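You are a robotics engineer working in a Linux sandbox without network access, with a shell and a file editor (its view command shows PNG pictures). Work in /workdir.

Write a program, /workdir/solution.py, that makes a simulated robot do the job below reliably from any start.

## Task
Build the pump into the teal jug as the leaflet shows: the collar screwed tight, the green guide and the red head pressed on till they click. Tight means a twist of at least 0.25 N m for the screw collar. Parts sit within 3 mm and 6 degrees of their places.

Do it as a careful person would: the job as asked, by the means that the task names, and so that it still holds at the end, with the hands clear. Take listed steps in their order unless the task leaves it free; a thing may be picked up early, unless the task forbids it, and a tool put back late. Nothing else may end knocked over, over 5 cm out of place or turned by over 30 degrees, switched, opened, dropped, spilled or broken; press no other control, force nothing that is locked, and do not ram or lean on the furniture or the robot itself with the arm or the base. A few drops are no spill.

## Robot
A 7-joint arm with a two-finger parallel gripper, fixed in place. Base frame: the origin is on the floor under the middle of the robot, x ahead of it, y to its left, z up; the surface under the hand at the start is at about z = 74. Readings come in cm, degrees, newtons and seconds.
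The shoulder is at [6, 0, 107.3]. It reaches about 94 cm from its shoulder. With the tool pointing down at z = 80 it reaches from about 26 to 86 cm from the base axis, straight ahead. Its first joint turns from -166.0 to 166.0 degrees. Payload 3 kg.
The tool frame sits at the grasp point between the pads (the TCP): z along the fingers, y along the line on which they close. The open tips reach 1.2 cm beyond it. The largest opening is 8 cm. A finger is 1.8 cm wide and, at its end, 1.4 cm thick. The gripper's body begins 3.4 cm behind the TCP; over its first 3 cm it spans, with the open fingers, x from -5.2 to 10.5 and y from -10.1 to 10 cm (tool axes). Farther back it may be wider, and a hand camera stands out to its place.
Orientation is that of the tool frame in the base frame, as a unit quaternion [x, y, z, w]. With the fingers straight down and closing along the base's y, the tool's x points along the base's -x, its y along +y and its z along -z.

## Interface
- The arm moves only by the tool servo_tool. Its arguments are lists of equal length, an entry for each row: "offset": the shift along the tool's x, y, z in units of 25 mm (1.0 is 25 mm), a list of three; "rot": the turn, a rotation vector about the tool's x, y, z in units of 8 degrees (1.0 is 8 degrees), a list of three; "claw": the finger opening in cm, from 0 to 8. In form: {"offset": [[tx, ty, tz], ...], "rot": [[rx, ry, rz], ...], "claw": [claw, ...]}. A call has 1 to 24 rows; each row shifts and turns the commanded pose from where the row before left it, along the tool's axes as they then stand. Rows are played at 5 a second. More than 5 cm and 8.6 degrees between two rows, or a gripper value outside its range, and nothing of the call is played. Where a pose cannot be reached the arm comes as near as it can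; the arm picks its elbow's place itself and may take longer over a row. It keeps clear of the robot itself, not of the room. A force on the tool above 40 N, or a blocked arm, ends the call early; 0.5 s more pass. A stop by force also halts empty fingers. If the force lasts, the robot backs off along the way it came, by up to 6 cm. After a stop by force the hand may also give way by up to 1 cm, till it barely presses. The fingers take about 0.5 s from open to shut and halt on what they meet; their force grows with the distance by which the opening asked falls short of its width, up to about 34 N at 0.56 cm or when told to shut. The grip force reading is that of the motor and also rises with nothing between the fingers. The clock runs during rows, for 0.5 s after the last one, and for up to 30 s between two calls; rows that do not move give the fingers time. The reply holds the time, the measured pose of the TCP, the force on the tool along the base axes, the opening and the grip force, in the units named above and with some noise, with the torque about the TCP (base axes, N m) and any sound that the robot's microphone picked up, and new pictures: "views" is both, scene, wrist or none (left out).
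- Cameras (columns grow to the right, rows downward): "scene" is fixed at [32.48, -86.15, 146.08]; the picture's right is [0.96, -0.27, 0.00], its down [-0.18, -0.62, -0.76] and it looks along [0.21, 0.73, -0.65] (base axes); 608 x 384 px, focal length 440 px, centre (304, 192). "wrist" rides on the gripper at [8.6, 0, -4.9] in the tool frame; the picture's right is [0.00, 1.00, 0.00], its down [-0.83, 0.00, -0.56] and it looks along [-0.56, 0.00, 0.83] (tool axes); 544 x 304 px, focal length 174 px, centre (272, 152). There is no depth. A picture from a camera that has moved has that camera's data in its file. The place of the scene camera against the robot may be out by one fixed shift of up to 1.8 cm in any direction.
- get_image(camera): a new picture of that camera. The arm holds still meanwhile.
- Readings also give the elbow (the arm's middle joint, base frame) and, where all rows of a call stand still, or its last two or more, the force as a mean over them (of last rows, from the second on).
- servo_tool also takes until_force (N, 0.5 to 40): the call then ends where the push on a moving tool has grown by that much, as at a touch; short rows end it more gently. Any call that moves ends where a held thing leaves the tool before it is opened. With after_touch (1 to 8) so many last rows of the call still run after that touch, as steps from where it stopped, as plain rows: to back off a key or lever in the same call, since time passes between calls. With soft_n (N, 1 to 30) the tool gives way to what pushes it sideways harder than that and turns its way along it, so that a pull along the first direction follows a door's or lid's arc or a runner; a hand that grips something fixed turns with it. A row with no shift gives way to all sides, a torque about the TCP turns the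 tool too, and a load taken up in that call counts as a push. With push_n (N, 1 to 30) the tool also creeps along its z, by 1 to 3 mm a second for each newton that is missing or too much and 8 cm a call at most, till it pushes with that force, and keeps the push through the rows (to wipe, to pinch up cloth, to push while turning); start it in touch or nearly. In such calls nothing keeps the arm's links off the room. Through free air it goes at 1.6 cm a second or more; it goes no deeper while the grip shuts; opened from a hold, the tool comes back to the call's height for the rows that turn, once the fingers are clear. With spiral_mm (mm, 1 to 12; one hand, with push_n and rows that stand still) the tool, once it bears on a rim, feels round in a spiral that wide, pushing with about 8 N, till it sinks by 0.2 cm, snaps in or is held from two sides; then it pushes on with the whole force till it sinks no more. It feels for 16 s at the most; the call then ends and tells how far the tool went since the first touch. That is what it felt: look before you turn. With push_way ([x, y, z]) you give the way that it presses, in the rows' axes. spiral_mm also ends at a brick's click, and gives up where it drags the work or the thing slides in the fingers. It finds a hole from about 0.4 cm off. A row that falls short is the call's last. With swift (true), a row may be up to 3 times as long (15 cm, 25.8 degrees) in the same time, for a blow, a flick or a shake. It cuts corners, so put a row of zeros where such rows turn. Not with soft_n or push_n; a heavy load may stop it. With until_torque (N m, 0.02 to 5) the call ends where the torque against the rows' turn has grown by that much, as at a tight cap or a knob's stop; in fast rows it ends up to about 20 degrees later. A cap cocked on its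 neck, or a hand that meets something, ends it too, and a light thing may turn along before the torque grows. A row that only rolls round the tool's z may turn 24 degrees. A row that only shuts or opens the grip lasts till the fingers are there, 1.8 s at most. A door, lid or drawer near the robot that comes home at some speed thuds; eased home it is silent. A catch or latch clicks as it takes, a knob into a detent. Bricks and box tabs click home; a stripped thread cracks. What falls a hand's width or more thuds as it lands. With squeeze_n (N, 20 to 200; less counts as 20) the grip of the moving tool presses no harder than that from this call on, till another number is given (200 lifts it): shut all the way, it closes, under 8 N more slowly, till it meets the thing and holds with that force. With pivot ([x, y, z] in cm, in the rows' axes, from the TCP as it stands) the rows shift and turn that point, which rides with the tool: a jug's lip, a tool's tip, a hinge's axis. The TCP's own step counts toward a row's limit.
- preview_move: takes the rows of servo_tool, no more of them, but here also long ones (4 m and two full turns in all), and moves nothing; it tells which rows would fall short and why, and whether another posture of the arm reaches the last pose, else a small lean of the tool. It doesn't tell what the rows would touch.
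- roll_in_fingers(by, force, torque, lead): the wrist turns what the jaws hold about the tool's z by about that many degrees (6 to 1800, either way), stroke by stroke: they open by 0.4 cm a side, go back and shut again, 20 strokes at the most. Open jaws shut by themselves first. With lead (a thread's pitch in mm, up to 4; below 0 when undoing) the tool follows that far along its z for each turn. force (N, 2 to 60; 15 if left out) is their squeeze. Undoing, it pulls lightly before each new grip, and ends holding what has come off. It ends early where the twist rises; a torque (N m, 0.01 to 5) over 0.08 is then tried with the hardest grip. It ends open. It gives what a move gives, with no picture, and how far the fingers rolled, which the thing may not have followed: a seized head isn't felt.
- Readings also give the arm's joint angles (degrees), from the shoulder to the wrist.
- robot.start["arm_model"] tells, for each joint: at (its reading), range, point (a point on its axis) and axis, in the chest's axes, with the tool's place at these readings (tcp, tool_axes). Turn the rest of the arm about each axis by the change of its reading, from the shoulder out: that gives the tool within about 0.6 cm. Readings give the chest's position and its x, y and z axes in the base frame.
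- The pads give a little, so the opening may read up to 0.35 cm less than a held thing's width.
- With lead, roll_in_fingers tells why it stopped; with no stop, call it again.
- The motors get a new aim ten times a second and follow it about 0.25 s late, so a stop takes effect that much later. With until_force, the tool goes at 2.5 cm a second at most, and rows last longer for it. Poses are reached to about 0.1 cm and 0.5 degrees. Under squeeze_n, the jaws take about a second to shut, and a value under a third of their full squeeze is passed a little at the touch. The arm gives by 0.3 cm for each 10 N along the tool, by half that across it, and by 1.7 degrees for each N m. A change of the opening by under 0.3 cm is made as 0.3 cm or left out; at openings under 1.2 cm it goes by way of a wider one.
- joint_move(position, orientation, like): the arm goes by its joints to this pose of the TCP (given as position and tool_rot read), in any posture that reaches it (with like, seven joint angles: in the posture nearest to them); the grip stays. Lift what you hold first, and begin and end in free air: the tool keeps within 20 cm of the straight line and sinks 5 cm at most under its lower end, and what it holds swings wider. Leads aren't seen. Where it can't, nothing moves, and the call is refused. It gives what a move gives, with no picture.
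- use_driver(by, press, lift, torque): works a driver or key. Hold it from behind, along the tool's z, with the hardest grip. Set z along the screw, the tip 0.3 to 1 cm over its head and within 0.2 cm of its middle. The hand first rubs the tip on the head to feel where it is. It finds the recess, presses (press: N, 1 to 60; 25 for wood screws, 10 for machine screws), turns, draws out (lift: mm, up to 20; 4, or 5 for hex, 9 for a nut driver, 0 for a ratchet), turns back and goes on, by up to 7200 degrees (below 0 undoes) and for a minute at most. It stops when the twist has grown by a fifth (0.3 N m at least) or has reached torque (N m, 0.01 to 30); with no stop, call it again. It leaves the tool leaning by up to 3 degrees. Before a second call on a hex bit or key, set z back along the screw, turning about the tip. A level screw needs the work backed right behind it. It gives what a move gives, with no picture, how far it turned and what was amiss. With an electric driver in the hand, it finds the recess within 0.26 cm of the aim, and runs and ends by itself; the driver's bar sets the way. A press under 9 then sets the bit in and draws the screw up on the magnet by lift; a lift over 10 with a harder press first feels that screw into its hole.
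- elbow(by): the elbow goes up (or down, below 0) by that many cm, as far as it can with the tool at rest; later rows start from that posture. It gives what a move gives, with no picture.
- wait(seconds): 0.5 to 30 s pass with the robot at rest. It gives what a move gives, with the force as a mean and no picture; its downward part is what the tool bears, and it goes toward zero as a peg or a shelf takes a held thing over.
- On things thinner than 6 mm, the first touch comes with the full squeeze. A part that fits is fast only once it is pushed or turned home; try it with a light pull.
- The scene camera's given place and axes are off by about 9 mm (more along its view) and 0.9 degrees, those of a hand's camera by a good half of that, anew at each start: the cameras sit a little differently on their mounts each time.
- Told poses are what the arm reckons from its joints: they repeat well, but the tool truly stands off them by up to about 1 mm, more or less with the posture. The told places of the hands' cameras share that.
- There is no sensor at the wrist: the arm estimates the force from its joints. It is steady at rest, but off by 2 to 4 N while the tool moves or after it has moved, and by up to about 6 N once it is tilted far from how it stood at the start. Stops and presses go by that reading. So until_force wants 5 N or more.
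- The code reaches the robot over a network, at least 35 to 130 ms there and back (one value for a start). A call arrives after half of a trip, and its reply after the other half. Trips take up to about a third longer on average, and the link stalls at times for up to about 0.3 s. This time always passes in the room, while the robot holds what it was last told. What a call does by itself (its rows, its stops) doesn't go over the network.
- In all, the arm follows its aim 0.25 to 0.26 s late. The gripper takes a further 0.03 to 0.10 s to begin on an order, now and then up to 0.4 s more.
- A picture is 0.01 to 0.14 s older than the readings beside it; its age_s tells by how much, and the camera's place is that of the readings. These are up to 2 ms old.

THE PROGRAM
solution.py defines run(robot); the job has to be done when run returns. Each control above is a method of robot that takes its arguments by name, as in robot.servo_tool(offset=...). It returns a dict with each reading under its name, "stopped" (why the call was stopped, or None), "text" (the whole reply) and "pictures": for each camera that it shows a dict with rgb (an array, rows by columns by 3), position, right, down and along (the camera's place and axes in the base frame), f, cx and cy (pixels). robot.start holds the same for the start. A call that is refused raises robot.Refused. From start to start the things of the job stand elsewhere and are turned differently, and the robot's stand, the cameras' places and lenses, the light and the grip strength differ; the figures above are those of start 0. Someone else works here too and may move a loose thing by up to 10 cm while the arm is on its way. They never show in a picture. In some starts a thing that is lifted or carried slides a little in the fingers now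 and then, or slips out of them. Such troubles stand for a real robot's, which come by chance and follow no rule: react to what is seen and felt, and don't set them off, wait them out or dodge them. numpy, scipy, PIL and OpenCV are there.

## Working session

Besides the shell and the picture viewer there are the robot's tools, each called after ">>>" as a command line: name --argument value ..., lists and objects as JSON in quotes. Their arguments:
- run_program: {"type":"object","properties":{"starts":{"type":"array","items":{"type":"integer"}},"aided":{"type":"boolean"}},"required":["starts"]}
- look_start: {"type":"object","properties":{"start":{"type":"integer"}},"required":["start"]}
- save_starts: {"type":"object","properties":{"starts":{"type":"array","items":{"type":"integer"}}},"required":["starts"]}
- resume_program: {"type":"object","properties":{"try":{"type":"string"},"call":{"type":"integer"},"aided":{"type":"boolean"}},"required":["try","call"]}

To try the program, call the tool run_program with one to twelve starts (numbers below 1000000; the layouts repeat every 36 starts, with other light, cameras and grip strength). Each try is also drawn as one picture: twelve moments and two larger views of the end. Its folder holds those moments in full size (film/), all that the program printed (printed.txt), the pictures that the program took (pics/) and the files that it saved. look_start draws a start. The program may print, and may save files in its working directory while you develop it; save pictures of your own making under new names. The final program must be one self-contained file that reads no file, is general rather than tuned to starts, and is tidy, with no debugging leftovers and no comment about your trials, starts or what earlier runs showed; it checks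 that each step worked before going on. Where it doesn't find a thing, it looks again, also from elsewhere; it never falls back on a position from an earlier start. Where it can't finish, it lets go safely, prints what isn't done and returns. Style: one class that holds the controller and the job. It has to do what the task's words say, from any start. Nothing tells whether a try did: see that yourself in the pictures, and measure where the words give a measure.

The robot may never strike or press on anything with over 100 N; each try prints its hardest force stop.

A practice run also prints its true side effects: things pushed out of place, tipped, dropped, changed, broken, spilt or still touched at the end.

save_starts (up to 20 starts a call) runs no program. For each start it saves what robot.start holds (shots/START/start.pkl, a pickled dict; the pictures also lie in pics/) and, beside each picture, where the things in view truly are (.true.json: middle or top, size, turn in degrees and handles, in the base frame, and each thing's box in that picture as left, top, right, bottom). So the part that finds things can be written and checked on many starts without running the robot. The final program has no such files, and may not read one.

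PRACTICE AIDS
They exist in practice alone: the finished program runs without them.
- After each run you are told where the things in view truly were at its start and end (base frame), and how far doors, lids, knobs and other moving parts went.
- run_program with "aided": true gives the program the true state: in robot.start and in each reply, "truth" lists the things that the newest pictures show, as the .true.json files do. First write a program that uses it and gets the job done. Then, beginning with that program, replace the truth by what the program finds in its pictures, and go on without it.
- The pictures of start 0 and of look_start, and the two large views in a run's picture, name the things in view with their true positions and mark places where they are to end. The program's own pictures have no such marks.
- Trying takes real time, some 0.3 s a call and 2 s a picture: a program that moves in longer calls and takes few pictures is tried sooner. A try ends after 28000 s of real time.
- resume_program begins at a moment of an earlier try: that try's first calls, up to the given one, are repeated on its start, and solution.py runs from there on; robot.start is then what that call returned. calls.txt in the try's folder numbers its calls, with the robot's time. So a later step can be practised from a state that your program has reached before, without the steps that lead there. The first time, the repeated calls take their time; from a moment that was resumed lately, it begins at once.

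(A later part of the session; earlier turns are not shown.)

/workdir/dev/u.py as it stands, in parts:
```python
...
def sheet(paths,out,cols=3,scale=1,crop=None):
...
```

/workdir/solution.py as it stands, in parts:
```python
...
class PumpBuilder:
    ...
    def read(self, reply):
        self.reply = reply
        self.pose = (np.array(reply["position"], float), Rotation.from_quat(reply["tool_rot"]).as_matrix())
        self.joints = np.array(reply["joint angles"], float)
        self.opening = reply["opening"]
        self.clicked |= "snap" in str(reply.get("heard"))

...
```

>>> run_program --starts '[144,145,146,147,148,149,150,151,152,153,154,155]'

```text
start 144: the program ran to its end; ended at 789 s after 485 calls; force stops 0; side effects: none; picture: runs/046_start144/film.png
truly, at the start (base frame, cm): neck seal middle [77.4, 14.5, 74.7], turned -98.0 degrees; pump barrel middle [74.7, -7.3, 75.3], turned 6.0 degrees; pump spring middle [51.9, 17.1, 76.0], turned 109.0 degrees; pump piston middle [58.1, 8.1, 77.5], turned 4.0 degrees; dose ring middle [69.7, -31.4, 74.6], turned 82.0 degrees; screw collar middle [45.7, -19.1, 75.0], turned -36.0 degrees; stem guide middle [57.0, -27.8, 74.8], turned 65.0 degrees; pump head middle [59.9, -47.5, 75.2], turned 131.0 degrees; teal quart jug middle [61.8, -15.0, 81.0], turned -90.0 degrees
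truly, at the end (base frame, cm): dose ring middle [61.8, -15.1, 91.0], turned 111.0 degrees; screw collar middle [61.8, -15.0, 87.4], turned -103.0 degrees; stem guide middle [61.8, -15.1, 89.5], turned 45.0 degrees; pump head middle [61.6, -17.1, 93.7], turned -95.0 degrees; teal quart jug middle [61.8, -15.0, 81.0], turned -95.0 degrees; pump leaflet middle [93.3, -10.3, 87.3], turned -86.0 degrees
the pump is built

start 145: the program ran to its end; ended at 880 s after 592 calls; force stops 0; side effects: none; picture: runs/046_start145/film.png
truly, at the start (base frame, cm): neck seal middle [45.7, 72.3, 74.7], turned -81.0 degrees; pump barrel middle [24.7, 55.9, 75.3], turned -160.0 degrees; valve ball middle [52.3, 62.4, 74.6], turned 172.0 degrees; pump spring middle [18.0, 78.5, 76.0], turned -97.0 degrees; pump piston middle [36.9, 48.1, 77.5], turned 139.0 degrees; dose ring middle [51.0, 42.1, 74.6], turned -95.0 degrees; screw collar middle [66.9, 46.9, 75.0], turned 5.0 degrees; stem guide middle [58.6, 52.2, 74.8], turned -39.0 degrees; pump head middle [41.4, 36.8, 75.2], turned 75.0 degrees; teal quart jug middle [43.7, 57.8, 81.0], turned -45.0 degrees
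truly, at the end (base frame, cm): pump barrel middle [43.8, 57.8, 82.8], turned -131.0 degrees; dose ring middle [43.8, 57.8, 91.0], turned -66.0 degrees; screw collar middle [43.7, 57.8, 87.4], turned -27.0 degrees; stem guide middle [43.8, 57.8, 89.5], turned -37.0 degrees; pump head middle [45.1, 56.2, 93.7], turned -50.0 degrees; teal quart jug middle [43.7, 57.8, 81.0], turned -50.0 degrees; pump leaflet middle [69.8, 73.0, 87.3], turned -37.0 degrees
the seal slipped out of the fingers; trying again
the spout pointed off its heading; trying again
the pump is built

start 146: the program ran to its end; ended at 788 s after 471 calls; force stops 0; side effects: none; picture: runs/046_start146/film.png
truly, at the start (base frame, cm): neck seal middle [60.6, 47.3, 74.7], turned 103.0 degrees; pump barrel middle [30.8, 70.6, 75.9], turned 135.0 degrees; valve ball middle [28.6, 42.1, 74.6], turned 142.0 degrees; pump spring middle [9.2, 67.4, 76.0], turned -177.0 degrees; pump piston middle [14.3, 56.6, 77.5], turned 96.0 degrees; dose ring middle [44.4, 69.0, 74.6], turned -83.0 degrees; screw collar middle [42.3, 33.2, 75.0], turned -73.0 degrees; stem guide middle [60.0, 32.3, 74.8], turned -60.0 degrees; pump head middle [69.2, 41.6, 75.2], turned -171.0 degrees; teal quart jug middle [43.7, 50.8, 81.0], turned -45.0 degrees
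truly, at the end (base frame, cm): pump barrel middle [43.7, 50.8, 82.8], turned -13.0 degrees; dose ring middle [43.7, 50.8, 91.0], turned -63.0 degrees; screw collar middle [43.7, 50.8, 87.4], turned 53.0 degrees; stem guide middle [43.7, 50.8, 89.5], turned -31.0 degrees; pump head middle [45.0, 49.2, 93.7], turned -50.0 degrees; teal quart jug middle [43.7, 50.8, 81.0], turned -50.0 degrees; pump leaflet middle [61.3, 73.9, 87.3], turned -39.0 degrees
the pump is built

start 147: the program ran to its end; ended at 767 s after 464 calls; force stops 0; side effects: none; picture: runs/046_start147/film.png
truly, at the start (base frame, cm): neck seal middle [58.2, 31.1, 74.7], turned 8.0 degrees; pump barrel middle [42.1, 10.7, 75.3], turned 93.0 degrees; pump spring middle [55.1, 22.7, 76.0], turned -77.0 degrees; pump piston middle [58.7, 36.2, 77.5], turned -4.0 degrees; dose ring middle [65.4, -22.0, 74.6], turned -39.0 degrees; screw collar middle [74.6, -5.2, 75.0], turned -54.0 degrees; stem guide middle [45.2, -13.3, 74.8], turned 22.0 degrees; pump head middle [70.3, -29.0, 75.2], turned 40.0 degrees; teal quart jug middle [61.8, 5.0, 81.0], turned -90.0 degrees
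truly, at the end (base frame, cm): dose ring middle [61.9, 5.0, 91.0], turned 1.0 degrees; screw collar middle [61.8, 5.0, 87.4], turned -103.0 degrees; stem guide middle [61.9, 5.0, 89.5], turned 76.0 degrees; pump head middle [61.6, 2.9, 93.7], turned -96.0 degrees; teal quart jug middle [61.8, 5.0, 81.0], turned -95.0 degrees; pump leaflet middle [91.2, 9.7, 87.3], turned -87.0 degrees
the pump is built

start 148: the program ran to its end; ended at 729 s after 463 calls; force stops 0; side effects: none; picture: runs/046_start148/film.png
truly, at the start (base frame, cm): neck seal middle [53.7, 27.2, 74.7], turned 96.0 degrees; pump barrel middle [61.7, 45.6, 75.3], turned -179.0 degrees; pump spring middle [78.9, 39.4, 76.0], turned 155.0 degrees; pump piston middle [85.3, 12.0, 77.5], turned 22.0 degrees; dose ring middle [85.3, 4.7, 74.6], turned -8.0 degrees; screw collar middle [65.5, 20.5, 75.0], turned -134.0 degrees; stem guide middle [64.7, -4.9, 74.8], turned -3.0 degrees; pump head middle [70.1, -16.2, 75.2], turned -122.0 degrees
truly, at the end (base frame, cm): dose ring middle [71.8, 5.0, 91.0], turned -148.0 degrees; screw collar middle [71.8, 5.0, 87.4], turned 57.0 degrees; stem guide middle [71.8, 5.0, 89.5], turned -13.0 degrees; pump head middle [71.6, 2.9, 93.7], turned -96.0 degrees; teal quart jug middle [71.8, 5.0, 81.0], turned -95.0 degrees; pump leaflet middle [101.9, -1.0, 87.3], turned -96.0 degrees
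the pump is built

start 149: the program ran to its end; ended at 737 s after 449 calls; force stops 0; side effects: none; picture: runs/046_start149/film.png
truly, at the start (base frame, cm): neck seal middle [73.5, 13.3, 74.7], turned 12.0 degrees; pump barrel middle [81.4, 6.6, 75.3], turned 3.0 degrees; pump spring middle [71.9, -23.7, 76.0], turned -172.0 degrees; pump piston middle [66.9, 11.6, 77.5], turned -121.0 degrees; dose ring middle [49.0, -20.5, 74.6], turned -47.0 degrees; screw collar middle [62.9, -45.7, 75.0], turned 80.0 degrees; stem guide middle [54.7, -41.1, 74.8], turned -106.0 degrees; pump head middle [67.3, -57.6, 75.2], turned 69.0 degrees; teal quart jug middle [61.8, -25.0, 81.0], turned -90.0 degrees
truly, at the end (base frame, cm): pump barrel middle [61.8, -25.0, 82.8], turned -43.0 degrees; dose ring middle [61.9, -25.0, 91.0], turned -26.0 degrees; screw collar middle [61.8, -25.0, 87.4], turned -112.0 degrees; stem guide middle [61.8, -25.0, 89.5], turned -68.0 degrees; pump head middle [61.6, -27.0, 93.7], turned -96.0 degrees; teal quart jug middle [61.8, -25.0, 81.0], turned -95.0 degrees; pump leaflet middle [90.9, -31.0, 87.3], turned -101.0 degrees
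the pump is built

start 150: the program ran to its end; ended at 864 s after 507 calls; force stops 0; side effects: none; picture: runs/046_start150/film.png
truly, at the start (base frame, cm): neck seal middle [43.0, 53.7, 74.7], turned 85.0 degrees; pump barrel middle [53.2, 46.6, 75.3], turned 104.0 degrees; pump spring middle [72.3, 55.1, 76.0], turned 73.0 degrees; pump piston middle [73.7, 41.6, 77.5], turned 61.0 degrees; dose ring middle [73.8, 30.1, 74.6], turned -139.0 degrees; screw collar middle [57.3, 20.7, 75.0], turned 59.0 degrees; stem guide middle [71.3, 21.4, 74.8], turned 128.0 degrees; pump head middle [68.5, 14.9, 75.2], turned 1.0 degrees
truly, at the end (base frame, cm): dose ring middle [61.8, 35.0, 91.0], turned -97.0 degrees; screw collar middle [61.8, 35.0, 87.4], turned -7.0 degrees; stem guide middle [61.8, 35.0, 89.5], turned 138.0 degrees; pump head middle [61.6, 33.0, 93.7], turned -95.0 degrees; teal quart jug middle [61.8, 35.0, 81.0], turned -95.0 degrees; pump leaflet middle [88.8, 26.9, 87.3], turned -85.0 degrees
the pump is built

start 151: the program ran to its end; ended at 845 s after 551 calls; force stops 0; side effects: none; picture: runs/046_start151/film.png
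truly, at the start (base frame, cm): neck seal middle [63.2, 55.8, 74.7], turned -55.0 degrees; pump barrel middle [42.6, 42.1, 75.3], turned 35.0 degrees; pump spring middle [37.8, 59.8, 76.0], turned -162.0 degrees; pump piston middle [34.3, 55.0, 77.5], turned -10.0 degrees; dose ring middle [57.1, 62.8, 74.6], turned -21.0 degrees; screw collar middle [67.8, 22.9, 75.0], turned 151.0 degrees; stem guide middle [63.4, 39.7, 74.8], turned -141.0 degrees; pump head middle [49.4, 31.2, 75.2], turned 127.0 degrees
truly, at the end (base frame, cm): dose ring middle [54.4, 47.2, 91.0], turned 29.0 degrees; screw collar middle [54.3, 47.2, 87.4], turned 18.0 degrees; stem guide middle [54.4, 47.2, 89.5], turned -171.0 degrees; pump head middle [55.7, 45.6, 93.7], turned -50.0 degrees; teal quart jug middle [54.3, 47.2, 81.0], turned -50.0 degrees; pump leaflet middle [78.8, 65.9, 87.3], turned -38.0 degrees
the pump is built

start 152: the program ran to its end; ended at 807 s after 483 calls; force stops 0; side effects: none; picture: runs/046_start152/film.png
truly, at the start (base frame, cm): neck seal middle [61.0, 40.0, 74.7], turned 155.0 degrees; pump barrel middle [41.0, 45.7, 75.3], turned 80.0 degrees; valve ball middle [29.5, 58.2, 74.6], turned 104.0 degrees; pump spring middle [30.8, 69.2, 76.0], turned -31.0 degrees; pump piston middle [37.7, 61.3, 77.5], turned 45.0 degrees; dose ring middle [70.5, 52.7, 74.6], turned 140.0 degrees; screw collar middle [66.0, 60.1, 75.0], turned 51.0 degrees; stem guide middle [77.1, 22.5, 74.8], turned -134.0 degrees; pump head middle [67.6, 34.9, 75.2], turned -124.0 degrees
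truly, at the end (base frame, cm): pump barrel middle [54.4, 54.3, 82.8], turned -152.0 degrees; dose ring middle [54.4, 54.3, 91.0], turned 140.0 degrees; screw collar middle [54.3, 54.3, 87.4], turned 121.0 degrees; stem guide middle [54.4, 54.3, 89.5], turned -109.0 degrees; pump head middle [55.7, 52.7, 93.7], turned -50.0 degrees; teal quart jug middle [54.3, 54.3, 81.0], turned -50.0 degrees; pump leaflet middle [81.4, 69.1, 87.3], turned -41.0 degrees
the pump is built

start 153: the program ran to its end; ended at 708 s after 441 calls; force stops 0; side effects: none; picture: runs/046_start153/film.png
truly, at the start (base frame, cm): neck seal middle [73.4, -6.4, 74.7], turned 32.0 degrees; pump barrel middle [70.9, 11.7, 75.5], turned 141.0 degrees; valve ball middle [46.1, 7.5, 74.6], turned -170.0 degrees; pump spring middle [78.5, 35.1, 76.0], turned -149.0 degrees; pump piston middle [59.6, 33.8, 77.5], turned -113.0 degrees; dose ring middle [65.7, -15.6, 74.6], turned -68.0 degrees; screw collar middle [72.0, -19.8, 75.0], turned 158.0 degrees; stem guide middle [57.6, -15.5, 74.8], turned 15.0 degrees; pump head middle [51.5, 2.7, 75.2], turned 62.0 degrees; teal quart jug middle [61.8, 0.0, 81.0], turned -90.0 degrees
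truly, at the end (base frame, cm): pump barrel middle [61.9, 0.0, 82.8], turned 153.0 degrees; dose ring middle [61.9, 0.0, 91.0], turned -69.0 degrees; screw collar middle [61.8, 0.0, 87.4], turned 20.0 degrees; stem guide middle [61.9, 0.0, 89.5], turned 25.0 degrees; pump head middle [61.6, -2.1, 93.7], turned -96.0 degrees; teal quart jug middle [61.8, 0.0, 81.0], turned -95.0 degrees; pump leaflet middle [93.1, 5.6, 87.3], turned -78.0 degrees
the pump is built

start 154: the program ran to its end; ended at 757 s after 478 calls; force stops 0; side effects: none; picture: runs/046_start154/film.png
truly, at the start (base frame, cm): neck seal middle [57.0, 26.3, 74.7], turned 136.0 degrees; pump barrel middle [42.9, 31.4, 75.3], turned 90.0 degrees; pump spring middle [63.4, 33.1, 76.0], turned 124.0 degrees; pump piston middle [49.5, 21.6, 77.5], turned 104.0 degrees; dose ring middle [55.7, -15.0, 74.6], turned -119.0 degrees; screw collar middle [44.3, 7.7, 75.0], turned 167.0 degrees; stem guide middle [73.0, 7.9, 74.8], turned -101.0 degrees; pump head middle [59.7, -4.7, 75.2], turned -173.0 degrees; teal quart jug middle [61.8, 10.0, 81.0], turned -90.0 degrees
truly, at the end (base frame, cm): pump barrel middle [61.8, 9.9, 82.8], turned 167.0 degrees; dose ring middle [61.8, 9.9, 91.0], turned -88.0 degrees; screw collar middle [61.8, 10.0, 87.4], turned -26.0 degrees; stem guide middle [61.8, 9.9, 89.5], turned -60.0 degrees; pump head middle [61.6, 7.9, 93.7], turned -95.0 degrees; teal quart jug middle [61.8, 10.0, 81.0], turned -95.0 degrees; pump leaflet middle [88.3, 11.9, 87.3], turned -90.0 degrees
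the pump is built

start 155: the program ran to its end; ended at 833 s after 493 calls; force stops 0; side effects: none; picture: runs/046_start155/film.png
truly, at the start (base frame, cm): neck seal middle [63.9, 22.1, 74.7], turned -123.0 degrees; pump barrel middle [74.5, 45.6, 75.3], turned 98.0 degrees; pump spring middle [82.7, 6.4, 76.0], turned 129.0 degrees; pump piston middle [77.3, 32.2, 77.5], turned -139.0 degrees; dose ring middle [55.0, 7.3, 74.6], turned 19.0 degrees; screw collar middle [44.2, -15.7, 75.0], turned -143.0 degrees; stem guide middle [79.6, -10.3, 74.8], turned 15.0 degrees; pump head middle [68.3, -14.9, 75.2], turned 54.0 degrees; teal quart jug middle [66.8, 5.0, 81.0], turned -90.0 degrees
truly, at the end (base frame, cm): pump barrel middle [66.8, 4.9, 82.8], turned 22.0 degrees; dose ring middle [66.8, 5.0, 91.0], turned 69.0 degrees; screw collar middle [66.8, 5.0, 87.4], turned 104.0 degrees; stem guide middle [66.8, 4.9, 89.5], turned 43.0 degrees; pump head middle [66.6, 2.9, 93.7], turned -95.0 degrees; teal quart jug middle [66.8, 5.0, 81.0], turned -95.0 degrees; pump leaflet middle [97.4, -3.6, 87.3], turned -96.0 degrees
the pump is built
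```

```bash
cd /workdir; for r in 044_start120 045_start132 046_start155; do cmp solution.py runs/$r/solution.py && echo same as $r; done; grep -nE "truth|open\(|pickle|sys\.|debug|TODO|trial" solution.py; grep -c "^class " solution.py; cat runs/04[456]_*/printed.txt | sort | uniq -c; echo "tries with slips:"; grep -l slipped runs/04[456]_*/printed.txt | wc -l; cd dev; python -c "
from u import *
import glob
D=sorted(glob.glob('/workdir/runs/04[56]_start*'))
sheet([sorted(glob.glob(d+'/pics/*_wrist.png'))[-1] for d in D],'o.png',cols=6,scale=1.05,crop=(172,50,372,230))
sheet([sorted(glob.glob(d+'/film/*.png'))[-1] for d in D[12:]],'m.png',cols=3,scale=0.8)
"
```

```text
same as 044_start120
same as 045_start132
same as 046_start155
3
      1 the barrel doesn't go in; trying again
      2 the barrel slipped out of the fingers; trying again
      3 the guide slipped out of the fingers; trying again
      2 the head slipped out of the fingers; trying again
     36 the pump is built
      1 the ring slipped out of the fingers; trying again
      1 the seal slipped out of the fingers; trying again
      3 the spout pointed off its heading; trying again
      2 the spring slipped out of the fingers; trying again
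tries with slips:
9
```

View /workdir/dev/o.png

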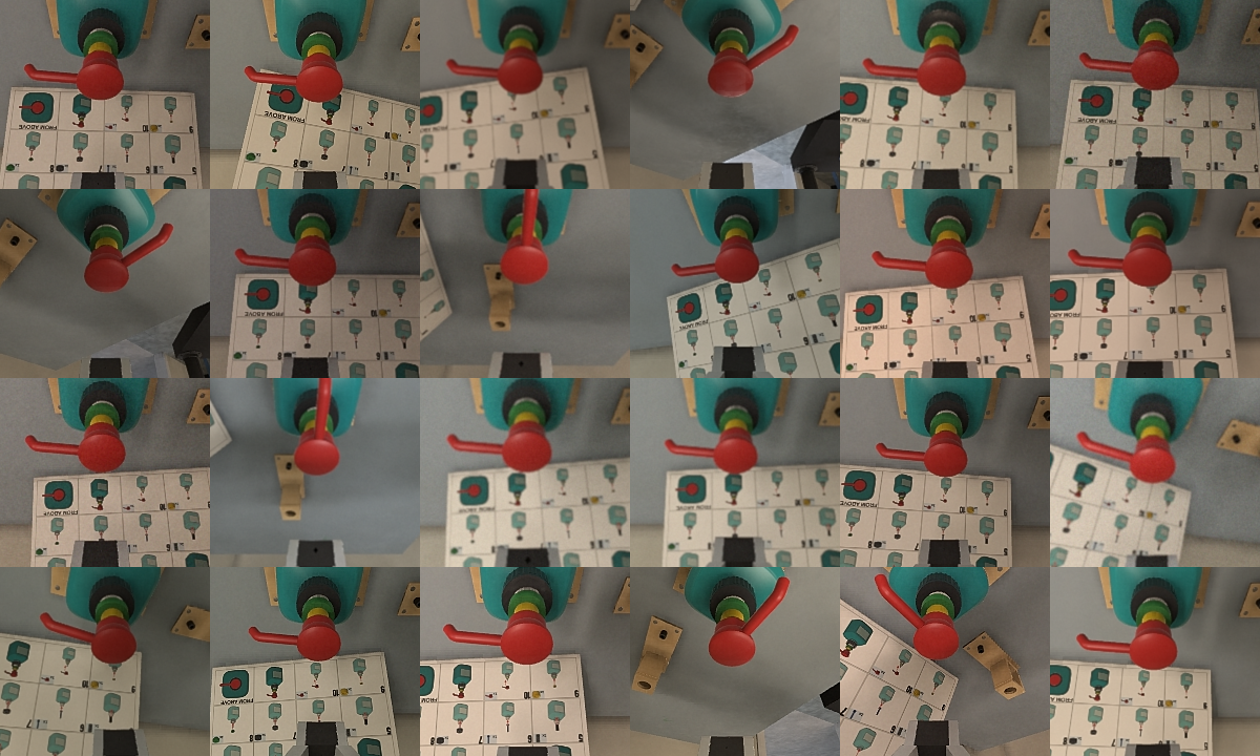

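View /workdir/dev/m.png

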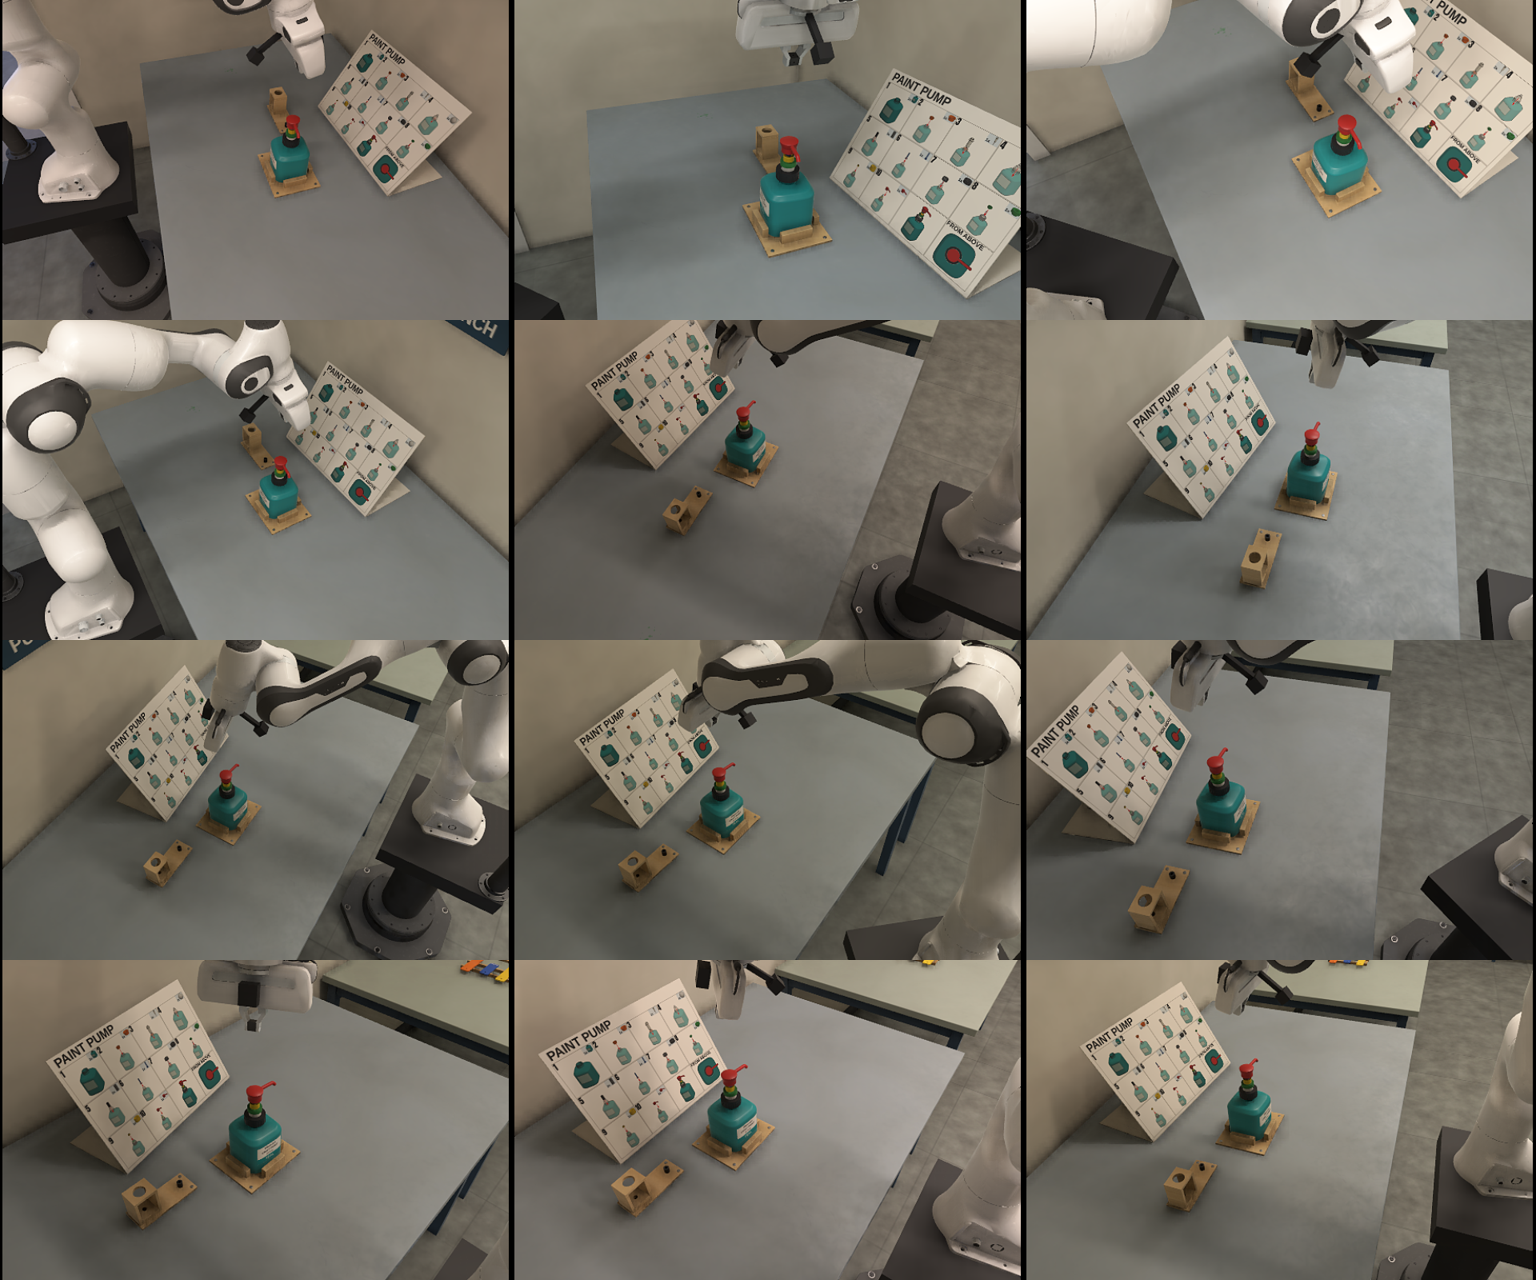

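```bash
cd /workdir && ls -l solution.py && python3 -c "import ast;t=ast.parse(open('solution.py').read());print([ (type(n).__name__, n.name) for n in t.body if hasattr(n,'name')])" && grep -nE "truth|open\(|pickle|imread|imwrite" solution.py; echo checked
```

```text
-rw-r--r-- 1 agent agent 93409 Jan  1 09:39 solution.py
[('FunctionDef', 'unit'), ('FunctionDef', 'grid'), ('FunctionDef', 'wrap'), ('FunctionDef', 'ramp'), ('FunctionDef', 'turn'), ('FunctionDef', 'turn_between'), ('FunctionDef', 'heading_of'), ('FunctionDef', 'tilt_of'), ('FunctionDef', 'place'), ('FunctionDef', 'local'), ('FunctionDef', 'compose'), ('FunctionDef', 'relative'), ('FunctionDef', 'on_table'), ('FunctionDef', 'tool_axes'), ('FunctionDef', 'box_distance'), ('FunctionDef', 'box_points'), ('FunctionDef', 'finger_balls'), ('FunctionDef', 'carried'), ('FunctionDef', 'hand_balls'), ('FunctionDef', 'rim_points'), ('FunctionDef', 'leaflet_rim'), ('FunctionDef', 'tube'), ('FunctionDef', 'distance_table'), ('FunctionDef', 'sample'), ('FunctionDef', 'part_distance'), ('FunctionDef', 'width_at'), ('FunctionDef', 'part_balls'), ('FunctionDef', 'part_points'), ('FunctionDef', 'middle_of'), ('FunctionDef', 'open_width'), ('FunctionDef', 'gripped'), ('FunctionDef', 'resting_pose'), ('FunctionDef', 'resting_freedom'), ('FunctionDef', 'outline'), ('FunctionDef', 'project'), ('FunctionDef', 'blur'), ('FunctionDef', 'table_grey'), ('FunctionDef', 'background'), ('FunctionDef', 'glints'), ('FunctionDef', 'evidence_maps'), ('FunctionDef', 'uncovered'), ('FunctionDef', 'finger_clouds'), ('FunctionDef', 'nearest_edges'), ('FunctionDef', 'strain'), ('ClassDef', 'Stuck'), ('ClassDef', 'Mishap'), ('ClassDef', 'PumpBuilder'), ('FunctionDef', 'run')]
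checked
```

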